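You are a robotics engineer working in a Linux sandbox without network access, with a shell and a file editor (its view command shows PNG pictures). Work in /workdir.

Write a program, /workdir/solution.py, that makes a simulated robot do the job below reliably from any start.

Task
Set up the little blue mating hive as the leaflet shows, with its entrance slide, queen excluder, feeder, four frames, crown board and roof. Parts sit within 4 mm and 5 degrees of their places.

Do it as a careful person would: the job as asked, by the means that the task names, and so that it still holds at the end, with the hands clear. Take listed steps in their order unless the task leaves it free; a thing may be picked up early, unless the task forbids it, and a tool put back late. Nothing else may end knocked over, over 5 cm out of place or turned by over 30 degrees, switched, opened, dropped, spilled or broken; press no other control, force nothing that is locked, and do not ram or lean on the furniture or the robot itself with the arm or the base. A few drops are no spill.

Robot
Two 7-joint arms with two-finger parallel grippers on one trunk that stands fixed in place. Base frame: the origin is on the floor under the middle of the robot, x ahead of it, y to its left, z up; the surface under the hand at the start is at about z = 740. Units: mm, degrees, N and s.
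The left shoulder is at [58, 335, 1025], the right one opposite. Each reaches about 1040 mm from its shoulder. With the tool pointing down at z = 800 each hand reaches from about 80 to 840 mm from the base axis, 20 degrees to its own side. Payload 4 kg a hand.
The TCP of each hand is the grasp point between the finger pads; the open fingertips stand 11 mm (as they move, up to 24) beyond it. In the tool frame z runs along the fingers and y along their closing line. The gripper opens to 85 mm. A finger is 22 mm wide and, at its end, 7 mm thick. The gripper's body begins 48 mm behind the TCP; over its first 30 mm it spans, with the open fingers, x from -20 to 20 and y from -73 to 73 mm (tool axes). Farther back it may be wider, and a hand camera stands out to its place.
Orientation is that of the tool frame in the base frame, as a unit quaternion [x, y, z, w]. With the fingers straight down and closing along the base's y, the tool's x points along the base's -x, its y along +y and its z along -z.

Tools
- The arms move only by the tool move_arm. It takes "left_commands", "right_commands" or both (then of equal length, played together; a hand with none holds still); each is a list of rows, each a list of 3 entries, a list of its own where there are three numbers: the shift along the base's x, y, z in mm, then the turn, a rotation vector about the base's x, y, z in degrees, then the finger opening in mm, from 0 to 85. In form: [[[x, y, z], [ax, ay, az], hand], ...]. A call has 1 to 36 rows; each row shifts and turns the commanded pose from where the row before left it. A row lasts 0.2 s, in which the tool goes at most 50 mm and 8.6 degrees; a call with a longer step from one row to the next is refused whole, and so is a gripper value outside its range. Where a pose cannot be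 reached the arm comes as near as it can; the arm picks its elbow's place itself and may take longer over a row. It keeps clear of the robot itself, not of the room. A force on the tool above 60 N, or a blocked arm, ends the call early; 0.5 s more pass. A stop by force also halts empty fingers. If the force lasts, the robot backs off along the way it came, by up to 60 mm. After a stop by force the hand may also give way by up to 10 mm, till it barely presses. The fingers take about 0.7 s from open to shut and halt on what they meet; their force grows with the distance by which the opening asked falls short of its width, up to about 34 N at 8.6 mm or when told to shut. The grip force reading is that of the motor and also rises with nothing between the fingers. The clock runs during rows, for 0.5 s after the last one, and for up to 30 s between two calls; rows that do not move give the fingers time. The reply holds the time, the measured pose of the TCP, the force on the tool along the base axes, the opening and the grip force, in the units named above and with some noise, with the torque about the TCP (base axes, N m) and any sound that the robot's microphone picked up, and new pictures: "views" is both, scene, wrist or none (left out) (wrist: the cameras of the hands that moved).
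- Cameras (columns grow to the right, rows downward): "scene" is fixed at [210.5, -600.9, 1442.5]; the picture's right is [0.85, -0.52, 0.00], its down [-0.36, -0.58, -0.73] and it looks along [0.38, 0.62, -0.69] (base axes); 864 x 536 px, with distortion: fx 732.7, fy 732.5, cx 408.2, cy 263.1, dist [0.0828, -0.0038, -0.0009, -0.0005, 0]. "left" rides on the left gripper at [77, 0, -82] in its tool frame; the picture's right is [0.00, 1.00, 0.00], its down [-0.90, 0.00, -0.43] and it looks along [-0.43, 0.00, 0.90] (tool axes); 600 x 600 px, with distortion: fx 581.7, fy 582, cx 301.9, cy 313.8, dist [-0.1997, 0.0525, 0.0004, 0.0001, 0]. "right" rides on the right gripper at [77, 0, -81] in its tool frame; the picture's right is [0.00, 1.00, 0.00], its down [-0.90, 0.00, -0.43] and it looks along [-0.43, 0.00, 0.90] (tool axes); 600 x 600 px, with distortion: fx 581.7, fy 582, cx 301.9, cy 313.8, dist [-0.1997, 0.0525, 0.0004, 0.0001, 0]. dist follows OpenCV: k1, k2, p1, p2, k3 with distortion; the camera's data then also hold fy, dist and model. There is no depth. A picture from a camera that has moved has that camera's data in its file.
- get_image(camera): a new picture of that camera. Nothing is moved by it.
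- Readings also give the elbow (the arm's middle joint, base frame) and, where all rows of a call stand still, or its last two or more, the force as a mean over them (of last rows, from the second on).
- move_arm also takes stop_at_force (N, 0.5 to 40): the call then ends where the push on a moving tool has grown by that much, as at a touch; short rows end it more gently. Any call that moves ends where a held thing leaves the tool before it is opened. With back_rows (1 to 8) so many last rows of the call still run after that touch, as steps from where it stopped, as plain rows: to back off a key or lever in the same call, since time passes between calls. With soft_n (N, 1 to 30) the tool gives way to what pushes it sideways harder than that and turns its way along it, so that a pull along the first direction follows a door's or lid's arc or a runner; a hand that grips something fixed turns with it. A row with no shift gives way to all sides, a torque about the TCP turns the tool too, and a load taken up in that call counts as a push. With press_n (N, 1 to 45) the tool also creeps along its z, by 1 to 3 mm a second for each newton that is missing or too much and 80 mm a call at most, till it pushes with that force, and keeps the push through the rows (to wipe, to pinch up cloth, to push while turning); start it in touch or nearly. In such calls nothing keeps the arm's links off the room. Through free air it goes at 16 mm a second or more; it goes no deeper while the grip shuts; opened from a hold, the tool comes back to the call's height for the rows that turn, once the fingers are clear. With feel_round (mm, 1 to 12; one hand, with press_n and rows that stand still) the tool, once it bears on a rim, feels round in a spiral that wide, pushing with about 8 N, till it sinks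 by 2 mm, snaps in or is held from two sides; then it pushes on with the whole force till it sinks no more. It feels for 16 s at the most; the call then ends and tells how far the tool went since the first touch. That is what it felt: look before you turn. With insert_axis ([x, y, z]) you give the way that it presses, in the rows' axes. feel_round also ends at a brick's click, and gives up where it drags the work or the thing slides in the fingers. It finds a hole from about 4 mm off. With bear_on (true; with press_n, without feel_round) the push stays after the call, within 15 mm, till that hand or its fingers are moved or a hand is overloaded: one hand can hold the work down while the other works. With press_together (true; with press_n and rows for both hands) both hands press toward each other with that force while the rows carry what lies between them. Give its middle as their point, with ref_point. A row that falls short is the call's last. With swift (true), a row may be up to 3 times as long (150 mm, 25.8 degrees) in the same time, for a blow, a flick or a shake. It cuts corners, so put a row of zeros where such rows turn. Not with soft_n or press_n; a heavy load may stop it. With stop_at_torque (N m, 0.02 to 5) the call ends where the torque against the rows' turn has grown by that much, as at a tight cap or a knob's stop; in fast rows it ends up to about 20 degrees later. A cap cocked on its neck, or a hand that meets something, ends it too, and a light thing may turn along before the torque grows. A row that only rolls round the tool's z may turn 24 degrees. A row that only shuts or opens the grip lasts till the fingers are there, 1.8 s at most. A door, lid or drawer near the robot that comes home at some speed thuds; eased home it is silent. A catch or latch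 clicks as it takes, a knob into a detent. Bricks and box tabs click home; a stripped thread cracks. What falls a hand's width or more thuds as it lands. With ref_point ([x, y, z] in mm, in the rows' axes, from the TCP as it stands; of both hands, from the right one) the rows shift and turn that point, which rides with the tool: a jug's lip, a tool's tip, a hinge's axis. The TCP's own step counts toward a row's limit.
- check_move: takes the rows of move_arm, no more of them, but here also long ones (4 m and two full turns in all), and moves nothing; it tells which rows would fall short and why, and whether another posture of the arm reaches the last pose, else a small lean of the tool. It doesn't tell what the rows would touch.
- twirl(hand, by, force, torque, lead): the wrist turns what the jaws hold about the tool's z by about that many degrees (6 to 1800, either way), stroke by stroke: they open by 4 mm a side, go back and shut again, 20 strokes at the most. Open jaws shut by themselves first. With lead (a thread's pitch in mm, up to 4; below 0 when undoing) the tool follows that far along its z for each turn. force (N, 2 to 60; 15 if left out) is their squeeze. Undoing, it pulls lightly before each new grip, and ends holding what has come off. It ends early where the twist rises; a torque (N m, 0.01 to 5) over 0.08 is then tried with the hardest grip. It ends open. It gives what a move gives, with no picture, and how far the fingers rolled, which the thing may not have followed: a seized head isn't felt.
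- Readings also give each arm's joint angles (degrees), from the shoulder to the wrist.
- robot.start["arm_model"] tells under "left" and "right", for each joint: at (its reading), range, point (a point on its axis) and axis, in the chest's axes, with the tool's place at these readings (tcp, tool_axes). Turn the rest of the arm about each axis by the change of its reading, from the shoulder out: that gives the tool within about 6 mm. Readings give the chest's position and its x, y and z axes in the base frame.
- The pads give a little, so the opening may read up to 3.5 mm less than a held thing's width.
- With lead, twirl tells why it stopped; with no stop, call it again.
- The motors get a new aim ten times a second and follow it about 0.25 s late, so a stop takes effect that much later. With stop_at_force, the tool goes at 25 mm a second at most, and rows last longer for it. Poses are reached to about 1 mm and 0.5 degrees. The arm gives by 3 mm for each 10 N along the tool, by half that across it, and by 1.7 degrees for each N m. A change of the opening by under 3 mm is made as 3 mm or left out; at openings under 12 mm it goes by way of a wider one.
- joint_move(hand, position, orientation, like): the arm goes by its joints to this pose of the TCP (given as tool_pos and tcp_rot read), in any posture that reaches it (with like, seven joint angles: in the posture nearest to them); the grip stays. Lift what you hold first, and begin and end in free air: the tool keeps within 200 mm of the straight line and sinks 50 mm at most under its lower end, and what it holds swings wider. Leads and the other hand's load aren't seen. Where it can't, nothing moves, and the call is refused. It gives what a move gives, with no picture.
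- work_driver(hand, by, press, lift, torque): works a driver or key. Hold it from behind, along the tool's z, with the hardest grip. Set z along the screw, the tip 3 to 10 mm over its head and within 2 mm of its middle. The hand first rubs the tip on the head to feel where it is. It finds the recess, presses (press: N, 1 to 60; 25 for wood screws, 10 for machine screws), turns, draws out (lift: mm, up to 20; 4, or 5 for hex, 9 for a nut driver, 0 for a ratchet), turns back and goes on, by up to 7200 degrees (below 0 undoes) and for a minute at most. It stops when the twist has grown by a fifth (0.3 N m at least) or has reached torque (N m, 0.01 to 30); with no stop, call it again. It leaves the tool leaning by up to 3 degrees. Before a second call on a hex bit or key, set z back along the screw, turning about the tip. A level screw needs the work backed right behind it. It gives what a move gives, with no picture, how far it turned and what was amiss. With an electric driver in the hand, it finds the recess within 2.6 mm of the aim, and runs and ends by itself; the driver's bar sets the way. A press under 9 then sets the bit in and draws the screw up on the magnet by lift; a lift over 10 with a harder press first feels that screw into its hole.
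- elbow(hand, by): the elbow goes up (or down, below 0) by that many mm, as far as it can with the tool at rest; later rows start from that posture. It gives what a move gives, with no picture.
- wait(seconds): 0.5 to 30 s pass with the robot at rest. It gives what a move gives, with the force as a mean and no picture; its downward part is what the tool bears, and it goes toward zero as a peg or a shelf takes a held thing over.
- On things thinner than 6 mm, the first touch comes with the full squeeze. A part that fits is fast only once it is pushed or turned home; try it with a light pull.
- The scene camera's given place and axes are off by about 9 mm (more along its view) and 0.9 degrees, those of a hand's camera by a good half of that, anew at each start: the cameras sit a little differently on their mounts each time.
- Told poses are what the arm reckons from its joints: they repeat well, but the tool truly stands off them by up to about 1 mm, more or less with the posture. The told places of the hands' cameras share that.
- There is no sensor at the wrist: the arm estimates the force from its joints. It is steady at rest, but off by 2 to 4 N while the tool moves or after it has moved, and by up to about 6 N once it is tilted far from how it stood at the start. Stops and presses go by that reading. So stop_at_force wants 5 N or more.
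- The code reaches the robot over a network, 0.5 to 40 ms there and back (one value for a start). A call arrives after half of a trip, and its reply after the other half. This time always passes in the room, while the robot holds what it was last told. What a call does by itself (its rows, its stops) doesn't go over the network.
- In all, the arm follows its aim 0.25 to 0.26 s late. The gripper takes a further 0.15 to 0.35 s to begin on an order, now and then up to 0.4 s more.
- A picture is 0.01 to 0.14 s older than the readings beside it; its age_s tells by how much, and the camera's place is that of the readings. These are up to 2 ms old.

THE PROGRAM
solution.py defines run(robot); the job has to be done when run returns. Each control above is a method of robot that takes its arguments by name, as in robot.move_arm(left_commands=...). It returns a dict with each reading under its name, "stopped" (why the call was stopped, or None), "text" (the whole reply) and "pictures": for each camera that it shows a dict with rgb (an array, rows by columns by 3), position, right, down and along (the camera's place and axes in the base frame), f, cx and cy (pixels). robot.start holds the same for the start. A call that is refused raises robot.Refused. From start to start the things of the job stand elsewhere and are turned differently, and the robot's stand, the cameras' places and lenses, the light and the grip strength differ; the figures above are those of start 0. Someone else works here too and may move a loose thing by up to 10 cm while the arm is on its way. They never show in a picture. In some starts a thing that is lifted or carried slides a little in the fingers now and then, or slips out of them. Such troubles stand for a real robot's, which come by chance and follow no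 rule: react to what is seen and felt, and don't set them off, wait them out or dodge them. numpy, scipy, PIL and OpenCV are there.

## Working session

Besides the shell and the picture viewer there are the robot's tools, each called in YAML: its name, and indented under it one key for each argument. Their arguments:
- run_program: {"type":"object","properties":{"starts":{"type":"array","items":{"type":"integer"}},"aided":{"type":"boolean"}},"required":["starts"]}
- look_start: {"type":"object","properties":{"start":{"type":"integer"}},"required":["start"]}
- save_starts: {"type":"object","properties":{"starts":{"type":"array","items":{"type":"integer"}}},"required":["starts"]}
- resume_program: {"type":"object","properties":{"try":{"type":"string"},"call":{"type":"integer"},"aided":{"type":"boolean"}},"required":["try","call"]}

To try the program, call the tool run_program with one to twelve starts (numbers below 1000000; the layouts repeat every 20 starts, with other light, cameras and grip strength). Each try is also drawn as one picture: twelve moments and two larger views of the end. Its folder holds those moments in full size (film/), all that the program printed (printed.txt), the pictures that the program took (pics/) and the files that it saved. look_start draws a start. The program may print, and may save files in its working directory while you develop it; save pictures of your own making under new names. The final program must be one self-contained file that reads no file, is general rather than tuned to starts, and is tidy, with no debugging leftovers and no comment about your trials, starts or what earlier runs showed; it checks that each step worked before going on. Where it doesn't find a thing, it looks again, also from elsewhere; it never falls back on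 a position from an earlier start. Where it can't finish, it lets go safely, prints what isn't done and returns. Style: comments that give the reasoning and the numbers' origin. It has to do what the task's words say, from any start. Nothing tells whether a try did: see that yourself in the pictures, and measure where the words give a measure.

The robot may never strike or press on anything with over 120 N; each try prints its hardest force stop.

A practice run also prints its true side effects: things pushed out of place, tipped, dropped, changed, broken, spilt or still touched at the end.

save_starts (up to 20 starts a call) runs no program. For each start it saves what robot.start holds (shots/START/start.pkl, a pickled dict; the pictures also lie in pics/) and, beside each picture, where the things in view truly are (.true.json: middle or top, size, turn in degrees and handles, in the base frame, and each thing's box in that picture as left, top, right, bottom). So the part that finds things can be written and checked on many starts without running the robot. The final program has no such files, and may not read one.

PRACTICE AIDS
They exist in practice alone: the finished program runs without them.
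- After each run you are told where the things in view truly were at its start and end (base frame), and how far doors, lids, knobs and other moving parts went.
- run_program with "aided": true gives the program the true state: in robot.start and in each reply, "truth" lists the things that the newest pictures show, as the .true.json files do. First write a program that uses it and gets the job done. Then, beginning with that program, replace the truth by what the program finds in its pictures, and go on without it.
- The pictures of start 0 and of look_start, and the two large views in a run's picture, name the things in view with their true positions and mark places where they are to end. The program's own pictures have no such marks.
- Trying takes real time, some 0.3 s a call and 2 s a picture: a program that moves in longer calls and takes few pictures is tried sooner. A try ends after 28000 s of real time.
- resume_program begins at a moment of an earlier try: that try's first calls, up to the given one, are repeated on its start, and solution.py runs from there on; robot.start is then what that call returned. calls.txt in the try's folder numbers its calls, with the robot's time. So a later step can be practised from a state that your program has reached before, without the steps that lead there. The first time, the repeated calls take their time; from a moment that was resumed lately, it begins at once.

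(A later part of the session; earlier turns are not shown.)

```bash
cd /workdir && ls && wc -l src/*.py && cat dev/build.sh && cat src/a_base.py src/b_shapes.py
```

```text
__pycache__
dev
pics
runs
shots
solution.py
src
start0
tmp
   129 src/a_base.py
   275 src/b_shapes.py
   410 src/c_view.py
   187 src/d_arm.py
   350 src/e_bench.py
   623 src/f_job.py
  1974 total
#!/bin/bash
# build.sh [dev main file]: with a file, appends the logging harness and that file
cd /workdir
cat src/[a-z]_*.py > solution.py
if [ -n "$1" ]; then cat dev/harness.py >> solution.py; [ "$1" != "-" ] && cat "$1" >> solution.py; cat dev/harness_end.py >> solution.py; fi
python3 -m py_compile solution.py && wc -l solution.py
"""Set up the blue mating hive: slide, excluder, feeder, four frames, crown board, roof.

Units are mm, degrees and N. A pose is a 4 x 4 matrix, in the base frame unless said otherwise.
"""
import collections
import functools
import itertools

import cv2
import numpy as np
from numpy.linalg import inv, norm
from scipy.spatial import ConvexHull
from scipy.spatial.transform import Rotation

TABLE = 740.0           # height of the table top, from the robot's data sheet
BOARD = TABLE + 8.0     # the two boards that carry the parts are 8 mm thick
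X, Y, Z = np.eye(3)


class Trouble(Exception):
    """A step did not work; the caller may look again and retry."""


class GiveUp(Exception):
    """The job cannot be finished."""


# ---------------------------------------------------------------- geometry

def unit(v):
    return np.asarray(v, float) / norm(v)


def make_pose(rotation=np.eye(3), place=(0, 0, 0)):
    pose = np.eye(4)
    pose[:3, :3], pose[:3, 3] = rotation, place
    return pose


def shift(*step):
    return make_pose(place=np.ravel(step))


def turn(axis, angle):
    return make_pose(Rotation.from_rotvec(unit(axis) * angle, degrees=True).as_matrix())


def flat(x, y, z, yaw):
    return shift(x, y, z) @ turn(Z, yaw)


def nudge(six):
    """The pose change given by a shift and a rotation vector."""
    return make_pose(cv2.Rodrigues(np.radians(np.asarray(six[3:], float)))[0], six[:3])


def lifted(pose, height):
    return shift(0, 0, height) @ pose


def backed(tool, distance):
    """The tool drawn back along its fingers."""
    return tool @ shift(0, 0, -distance)


def rotation_vector(pose):
    return Rotation.from_matrix(pose[:3, :3]).as_rotvec(degrees=True)


def apply(pose, points):
    return np.asarray(points, float) @ pose[:3, :3].T + pose[:3, 3]


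def gap(a, b):
    """Distance and angle between two poses."""
    return norm(a[:3, 3] - b[:3, 3]), norm(rotation_vector(inv(a) @ b))


def between(a, b, part):
    """The pose that lies this part of the way from a to b."""
    step = nudge(np.r_[0, 0, 0, part * rotation_vector(inv(a) @ b)])
    return make_pose((a @ step)[:3, :3], a[:3, 3] + part * (b[:3, 3] - a[:3, 3]))


def yaw_of(pose):
    return np.degrees(np.arctan2(pose[1, 0], pose[0, 0]))


def lean_of(pose):
    return np.degrees(np.arccos(np.clip(pose[2, 2], -1, 1)))


def wrap(angle):
    return (angle + 180) % 360 - 180


def tool_pose(place, along, camera_side):
    """The tool at a place, with its fingers pointing along and its camera toward camera_side."""
    z = unit(along)
    y = unit(np.cross(z, camera_side))
    return make_pose(np.column_stack([np.cross(y, z), y, z]), place)


def all_round(count):
    """So many directions, spread evenly over the sphere."""
    z = np.linspace(-1, 1, 2 * count + 1)[1::2]
    angle = np.pi * (3 - 5 ** 0.5) * np.arange(count)
    return np.c_[np.sqrt(1 - z * z) * np.cos(angle), np.sqrt(1 - z * z) * np.sin(angle), z]


def box_distance(points, boxes):
    """Signed distance of each point from the nearest box; boxes is (n, 3 axes, low and high)."""
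    x, y, z = (np.maximum(boxes[:, i, :1] - points[:, i], points[:, i] - boxes[:, i, 1:]) for i in range(3))
    outside = np.sqrt(np.maximum(x, 0) ** 2 + np.maximum(y, 0) ** 2 + np.maximum(z, 0) ** 2)
    return (outside + np.minimum(np.maximum(np.maximum(x, y), z), 0)).min(0)


def hidden(eye, points, boxes, skin=0.4):
    """Which points are hidden from the eye. The boxes shrink by skin, so their own edges show."""
    ray = np.moveaxis(points - eye, -1, 0)
    ray = np.ascontiguousarray(1 / np.where(np.abs(ray) < 1e-6, 1e-6, ray))
    blocked = np.zeros(ray.shape[1:], bool)
    for box in boxes:
        enter, leave = 0, 1
        for (low, high), start, slope in zip(box, np.moveaxis(eye, -1, 0), ray):
            a, b = (low + skin - start) * slope, (high - skin - start) * slope
            enter, leave = np.maximum(enter, np.minimum(a, b)), np.minimum(leave, np.maximum(a, b))
        blocked |= enter < leave
    return blocked


# ---------------------------------------------------------------- the things

def wire(boxes, spacing):
    """Points along the twelve edges of each box."""
    points = []
    for box, axis in itertools.product(boxes, range(3)):
        spans = list(box)
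        spans[axis] = np.linspace(*box[axis], 2 + int(np.ptp(box[axis]) / spacing))
        points += itertools.product(*spans)
    return np.unique(points, axis=0)


class Shape:
    """A rigid thing: boxes (x0, x1, y0, y1, z0, z1, colour) and the edges that show well.

    The origin is under the middle of the thing as it stands in the hive. A search for it starts
    from the mark, a point that shows within halo pixels of the given paint from most sides.
    An edge is given by its ends; a rounded edge also by the outward directions of its two sides.
    All sizes were measured by fitting these models to calibrated pictures.
    """

    def __init__(self, name, boxes, edges, mark, paint, halo=3, spacing=8.0):
        self.name, self.mark, self.paint, self.halo = name, np.array(mark, float), paint, halo
        self.boxes = np.array([box[:6] for box in boxes], float).reshape(-1, 3, 2)
        self.box_colours = np.array([box[6] for box in boxes])
        self.corners, self.wire = wire(self.boxes, np.inf), wire(self.boxes, spacing / 2)
        self.bounds = np.c_[self.corners.min(0), self.corners.max(0)][None]
        self.middle = self.bounds[0].mean(1)
        rows = []
        for edge in edges:
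            a, b, *sides = np.array([*edge, 0 * X, 0 * X][:4])
            count = max(2, int(norm(b - a) / 3))
            rows += [(point, unit(b - a), *sides) for point in np.linspace(a, b, count + 2)[1:-1]]
        self.edge_points, self.edge_ways, *self.edge_sides = np.moveaxis(rows, 1, 0)
        skin, colours = [], []
        for box, colour in zip(self.boxes, self.box_colours):
            cells = [np.linspace(lo, hi, 2 * int(np.ceil((hi - lo) / spacing)) + 1)[1::2]
                     for lo, hi in box]
            for axis, side in itertools.product(range(3), range(2)):
                face = list(itertools.product(*cells[:axis], [box[axis, side]], *cells[axis + 1:]))
                outside = np.array(face) + np.eye(3)[axis] * (side - 0.5)
                face = np.array(face)[box_distance(outside, self.boxes) > 0]
                skin += list(face)
                colours += [colour] * len(face)
        self.skin, self.colours = np.array(skin), np.array(colours)

    def showing(self, eye, pick=slice(None)):
        """Which edge points show. A rounded edge shows only where just one side faces the eye."""
        points = self.edge_points[pick]
        one, two = (((eye - points) * side[pick]).sum(-1) for side in self.edge_sides)
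        return np.where(one == 0, ~hidden(eye, points, self.boxes), one * two < 0)

    def resting(self, down, level):
        """A pose on a level surface in which this direction of the shape points down."""
        pose = inv(tool_pose((0, 0, 0), -np.asarray(down), (1, 0.01, 0.02)))
        return shift(0, 0, level - apply(pose, self.corners)[:, 2].min()) @ pose

    def stable_sides(self):
        """The outward directions of the sides on which the shape can lie."""
        hull, centre, sides = ConvexHull(self.corners), self.skin.mean(0), []
        for *down, depth in hull.equations:
            foot = centre - (np.dot(down, centre) + depth) * np.array(down)
            if (hull.equations @ np.r_[foot, 1]).max() < 1e-3 and all(
                    np.dot(down, other) < 0.99 for other in sides):
                sides.append(np.array(down))
        return sides


def ring(a, b, z, corner=0.0):
    """The sides of the level rectangle +-a by +-b, without its rounded corners."""
    return ([((corner - a, s * b, z), (a - corner, s * b, z)) for s in (-1, 1)]
            + [((s * a, corner - b, z), (s * a, b - corner, z)) for s in (-1, 1)])


def posts(a, b, low, high):
    return [((s * a, t * b, low), (s * a, t * b, high)) for s in (-1, 1) for t in (-1, 1)]


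def chain(*points):
    return list(zip(points, points[1:]))


def circle(x, radius, z, sides):
    angles = np.linspace(0, 2 * np.pi, sides + 1)
    return chain(*[(x + radius * np.cos(a), radius * np.sin(a), z) for a in angles])


def moved(edges, step):
    return list(np.array(edges, float) + step)


# Hive: x runs toward the feeder's end. The entrance, with its landing board and the two rails
# for the slide, is in the wall at -y.
RIM = 112.0
HIVE_OUTSIDE = [
    (-108, 108, -56, -55, 0, RIM - 1, 'blue'), (-108, 108, 55, 56, 0, RIM - 1, 'blue'),
    (-108, -107, -56, 56, 0, RIM - 1, 'blue'), (107, 108, -56, 56, 0, RIM - 1, 'blue'),
    (-80, -10, -78, -56, 0, 12, 'yellow'),
    (-70.9, -60, -62.3, -56, 12, 52.7, ''), (-30.3, -19.4, -62.3, -56, 12, 52.7, '')]
HIVE_OUTLINE = (ring(108, 56, RIM) + posts(108, 56, 10, RIM)
                + chain((-80, -56, 12), (-80, -78, 12), (-10, -78, 12), (-10, -56, 12))
                + [((x, -62.3, 18), (x, -62.3, 50)) for x in (-70.9, -60, -30.3, -19.4)]
                + [((x, -62.3, 52.7), (x + 6, -62.3, 52.7)) for x in (-66, -30.3)])
HIVE = Shape('hive', HIVE_OUTSIDE + [
    (-108, 108, -55.9, -44, 0, RIM, 'wood'), (-108, 108, 44, 55.9, 0, RIM, 'wood'),
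    (-107.9, -96, -55, 55, 0, RIM, 'wood'), (96, 107.9, -55, 55, 0, RIM, 'wood'),
    (-96, 96, -44, 44, 0, 12, 'wood')],
    HIVE_OUTLINE + [((x, -44, RIM), (x, 44, RIM)) for x in (-96, 96)]
    + [((48, y, RIM), (96, y, RIM)) for y in (-44, 44)]
    + [((x, y, 20), (x, y, 105)) for x in (34.3, 46.3) for y in (-39, 39)],
    (0, 0, 60), 'wood', spacing=16)

CROWN_EDGES = (ring(108, 56, 6) + circle(0, 11, 22, 12)
               + circle(-101, 3.8, 6, 6) + circle(101, 3.8, 6, 6))
CROWN = Shape('crown board', [(-108, 108, -56, 56, 0, 6, 'wood'), (-10, 10, -10, 10, 6, 23, 'wood')],
              CROWN_EDGES + ring(108, 56, 0), (0, 0, 6), 'wood', spacing=16)
COVERED_HIVE = Shape('hive', HIVE_OUTSIDE + [
    (-107, 107, -55, 55, 0, RIM, ''), (-108, 108, -56, 56, RIM, RIM + 6, 'wood'),
    (-10, 10, -10, 10, RIM + 6, RIM + 23, 'wood')],
    HIVE_OUTLINE + moved(CROWN_EDGES, (0, 0, RIM)), (0, 0, RIM + 6), 'wood', spacing=16)

# Slide: a thin plate with clipped lower corners; the red tab points to -y.
SLIDE = Shape('entrance slide', [
    (-20, 20, -1.1, 1.1, 0, 70, 'grey'), (-7.8, 7.8, -20.7, -1.1, 55.4, 69.3, 'red')],
    [edge for y in (-1.1, 1.1) for edge in
     chain((-20, y, 3), (-20, y, 70), (20, y, 70), (20, y, 3)) + [((-17, y, 0), (17, y, 0))]]
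    + moved(ring(7.8, 9.8, 55.4, 2) + ring(7.8, 9.8, 69.3, 2), (0, -10.9, 0))
    + [((x, -20.7, 57), (x, -20.7, 68)) for x in (-7.8, 7.8)],
    (0, -11, 62.5), 'red', halo=25, spacing=6)

# Excluder: a solid border, wider at the top, round a field of slots.
EXCLUDER = Shape('queen excluder', [
    (-1.5, 1.5, -43, 43, 83, 97, 'yellow'), (-1.5, 1.5, -43, 43, 0, 8, 'yellow'),
    (-1.5, 1.5, -43, -36, 8, 83, 'yellow'), (-1.5, 1.5, 36, 43, 8, 83, 'yellow'),
    (-1.5, 1.5, -36, 36, 8, 83, '')],
    ring(1.5, 43, 97) + ring(1.5, 43, 0) + posts(1.5, 43, 0, 97), (0, 0, 93), 'yellow', halo=7)

# Feeder: a slightly tapered tub with a 10 mm bar across its mouth. Its lip and corners are rounded.
FEEDER_OUTLINE = [(a, b, Z, unit(np.add(a, b) * (1, 1, 0))) for a, b in ring(23.3, 42.2, 95.7, 5)]
for angle in range(0, 360, 30):
    first, out, last = (turn(Z, angle + more)[:3, 0] for more in (0, 15, 30))
    FEEDER_OUTLINE.append((np.sign(out) * (15.7, 35, 0) + 5.3 * out + 4 * Z,
                           np.sign(out) * (18, 37.1, 0) + 5.3 * out + 92 * Z, first - Z / 40, last - Z / 40))
FEEDER = Shape('feeder', [
    (-22.8, -21, -38, 38, 50, 96, 'green'), (21, 22.8, -38, 38, 50, 96, 'green'),
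    (-19, 19, -42, -40, 50, 96, 'green'), (-19, 19, 40, 42, 50, 96, 'green'),
    (-21, 21, -5, 5, 66, 95.5, 'green'), (-20.8, 20.8, -40.1, 40.1, 0, 50, 'green')],
    FEEDER_OUTLINE + ring(20.7, 39.7, 96, 5) + ring(20.8, 40.1, 1, 5)
    + [((-19, y, 95.5), (19, y, 95.5)) for y in (-5, 5)], (0, 0, 93), 'green', halo=7)

FRAME = Shape('frame', [
    (-8, 8, -50, 50, 80, 89, 'wood'), (-6, 6, -38, -31, 0, 80, 'wood'),
    (-6, 6, 31, 38, 0, 80, 'wood'), (-6, 6, -31, 31, 0, 6, 'wood'),
    (-1, 1, -31, 31, 6, 80, 'wood')],
    ring(8, 50, 89, 1) + ring(8, 50, 80, 1) + posts(6, 38, 2, 78) + ring(6, 38, 0, 1),
    (0, 0, 85), 'wood')

ROOF = Shape('roof', [
    (-121.5, 121.5, -69.5, 69.5, 43, 46, 'grey'), (-118, 118, -66, 66, 0, 43, 'blue'),
    (-40, 40, -10, 10, 46, 66, 'wood')],
    ring(121.3, 69.4, 46.2) + ring(118, 66, 0) + posts(118, 66, 1, 42) + ring(39.5, 9.7, 66, 2),
    (0, 0, 60), 'wood', spacing=16)

# The boards lie with their x along the row of frames. The fittings board carries the slide's
# stand and the racks of the four frames and the excluder.
RACKS = [shift(x, 65, 8) for x in (-105, -55, -5, 45, 105)]
PARTS_BOARD = Shape('parts board', [(-140, 140, -145, 145, 0, 8, 'any')],
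                    ring(140, 145, 8), (0, 0, 8), 'any', spacing=40)
FITTINGS_BOARD = Shape('fittings board', [
    (-140, 140, -145, 145, 0, 8, 'any'), (45, 95, -83, -67, 8, 36, '')]
    + [(rack[0, 3] - 12, rack[0, 3] + 12, 38, 92, 8, 28, '') for rack in RACKS],
    ring(140, 145, 8) + moved(ring(24.7, 7.8, 36), (70, -75, 0)), (0, 0, 8), 'any', spacing=20)


# ---------------------------------------------------------------- the hand and its grips

def fingertip(opening):
    """How far the fingertips stand beyond the TCP; they swing forward as they shut."""
    return float(np.interp(opening, (0, 15, 30, 45, 60, 72, 85),
                           (23.5, 23.8, 23.2, 21.5, 18.7, 15.5, 11)))


class Hand:
    """The hand's shape in its tool frame: body, camera and wrist, pads and finger links."""

    def __init__(self, opening):
        half, tip = opening / 2, fingertip(opening)
        body = np.reshape([(-20, 20, -45, 45, -80, -48), (-40, 40, -45, 45, -150, -80),
                           (40, 100, -25, 25, -125, -68), (-48, 100, -48, 48, -230, -150),
                           (-48, 48, -48, 48, -350, -230)], (-1, 3, 2))
        # The outer link runs from behind the pad to a knuckle that stands out even when shut.
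        knuckle = np.interp(opening, (0, 85), (-58, -80))
        link = np.linspace((half + 31, tip - 45), (63 + opening / 8, knuckle), 4)
        pieces = [(11, half, half + 7, tip - 38, tip), (11, half + 7, half + 12.5, tip - 36, tip - 7),
                  (14, half + 1, half + 18, tip - 48, tip - 35), (20, half * 0.6, half + 12, -80, tip - 43),
                  (14, half, link[-1, 0], knuckle - 16, knuckle)]
        pieces += [(14, half, max(a[0], b[0]), b[1], a[1]) for a, b in zip(link, link[1:])]
        self.fingers = np.array([((-x, x), sorted((side * near, side * far)), (low, high))
                                 for side in (-1, 1) for x, near, far, low, high in pieces])
        self.boxes = np.r_[body, self.fingers]
        self.corners = wire(self.boxes, np.inf)
        self.wire = np.r_[wire(body, 25), wire(self.fingers, 6)]


hand_shape = functools.lru_cache()(Hand)


def clearance(shape, pose, others):
    """The least distance of a shape from the (shape, pose) others; below 0 where they overlap."""
    least = np.inf
    for other, other_pose in others:
        for a, b, a_in_b in ((shape, other, inv(other_pose) @ pose),
                             (other, shape, inv(pose) @ other_pose)):
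            points = apply(a_in_b, a.wire)
            near = ((points > b.corners.min(0) - 50) & (points < b.corners.max(0) + 50)).all(1)
            if near.any():
                least = min(least, box_distance(points[near], b.boxes).min())
    return least


# The tool's pose in the thing's frame, the width that it pinches, the opening with which it
# comes near, and a cost that ranks the grips.
Grip = collections.namedtuple('Grip', 'tool width opening cost')


def pinches(spot, closing, toward, width, opening, depths, swing, cost=0.0):
    """Grips whose fingertips go one of the depths past a spot.

    The fingers point toward it, or up to swing degrees off that about their closing line; the
    camera may be on either side. Straight and deep is best.
    """
    grips = []
    for angle, depth, side in itertools.product(range(-swing, swing + 1, 10), depths, (-1, 1)):
        along = turn(closing, angle)[:3, :3] @ unit(toward)
        tool = tool_pose(spot + along * (depth - fingertip(width)), along, side * np.cross(closing, along))
        grips.append(Grip(tool, width, opening, cost + abs(angle) / 2 + 2 * (max(depths) - depth)))
    return grips


def joined(lists):
    return list(itertools.chain(*lists))


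# First the grip that each part is made for, then grips for a part that lies in some other way.
GRIPS = {
    HIVE: joined(pinches((0, y, RIM), Y, -Z, 12, 40, (30,), 20) for y in (-50, 50)),
    SLIDE: pinches((0, -16, 60), X, (0, 0.57, -0.82), 16, 32, (7, 12), 20)
    + pinches((0, -11, 62), X, (0, 0.97, -0.26), 16, 32, (0, 3, 6), 20, 15)
    + joined(pinches((0, 0, z), X, -Y, 40, 50, (3, 6, 9, 12, 15), 60, abs(z - 32) / 2)
             for z in (14, 22, 32, 44, 54, 64))
    + joined(pinches((0, 0, z), (1, skew, 0), (skew, -1, 0), 40, 48, (7, 10), 40, 15 + z / 4)
             for z in (36, 46, 58) for skew in (-0.17, 0.17))
    + joined(pinches((20 * s, 0, z), Y, -s * X, 2.2, opening, (13, 20), 40, abs(z - 24) / 2 + 20 - opening)
             for s in (-1, 1) for z in (12, 24, 36) for opening in (20, 12))
    + joined(pinches((20 * s, 0, 35), Z, -s * X, 70, 80, (6, 12), 50, 40) for s in (-1, 1))
    + pinches((0, 0, 35), Z, -Y, 70, 80, (4, 8), 20, 40),
    EXCLUDER: pinches((0, 0, 97), X, -Z, 3, 26, (12, 30), 30)
    + joined(pinches(EXCLUDER.middle - reach * way, X, way, 3, 20, (10, 18), 40, 30)
             for way, reach in ((Y, 43), (-Y, 43), (Z, 48.5)))
    + joined(pinches((1.5 * s, 0, z), Y, -s * X, 86, 85, (0.3,), 0, 70 + abs(z - 48))
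             for s in (-1, 1) for z in (48, 33, 63, 18, 78)),
    FEEDER: pinches((0, 0, 95.5), Y, -Z, 10, 32, (12, 19, 26), 50)
    + joined(pinches(FEEDER.middle - reach * way, X, way, 44, 66, (28,), 20, 30)
             for way, reach in ((Y, 42), (-Y, 42), (Z, 48)))
    + joined(pinches((21 * s, 0, z), Y, -s * X, 81, 85, (20,), 20, 60 - z) for s in (-1, 1) for z in (18, 28)),
    FRAME: pinches((0, 0, 89), X, -Z, 16, 38, (6.5, 12), 30) + pinches((0, 0, 89), X, -Z, 16, 23, (5.5,), 0, 20)
    + joined(pinches((0, 0, z), Y, way, 76, 85, (2, 5), 30, 30) for way in (X, -X) for z in (20, 42))
    + joined(pinches(FRAME.middle - reach * way, X, way, 12, 32, (12,), 30, 30)
             for way, reach in ((Y, 38), (-Y, 38), (Z, 44.5))),
    CROWN: pinches((0, 0, 23), X, -Z, 22, 50, (11, 15), 20)
    + pinches((0, 0, 23), Y, -Z, 22, 50, (11, 15), 20, 15)
    + joined(pinches((0, 56 * s, 3), Z, -s * Y, 6, 26, (20,), 30, 30) for s in (-1, 1)),
    ROOF: pinches((0, 0, 66), Y, -Z, 20, 50, (13, 18), 20)}
```

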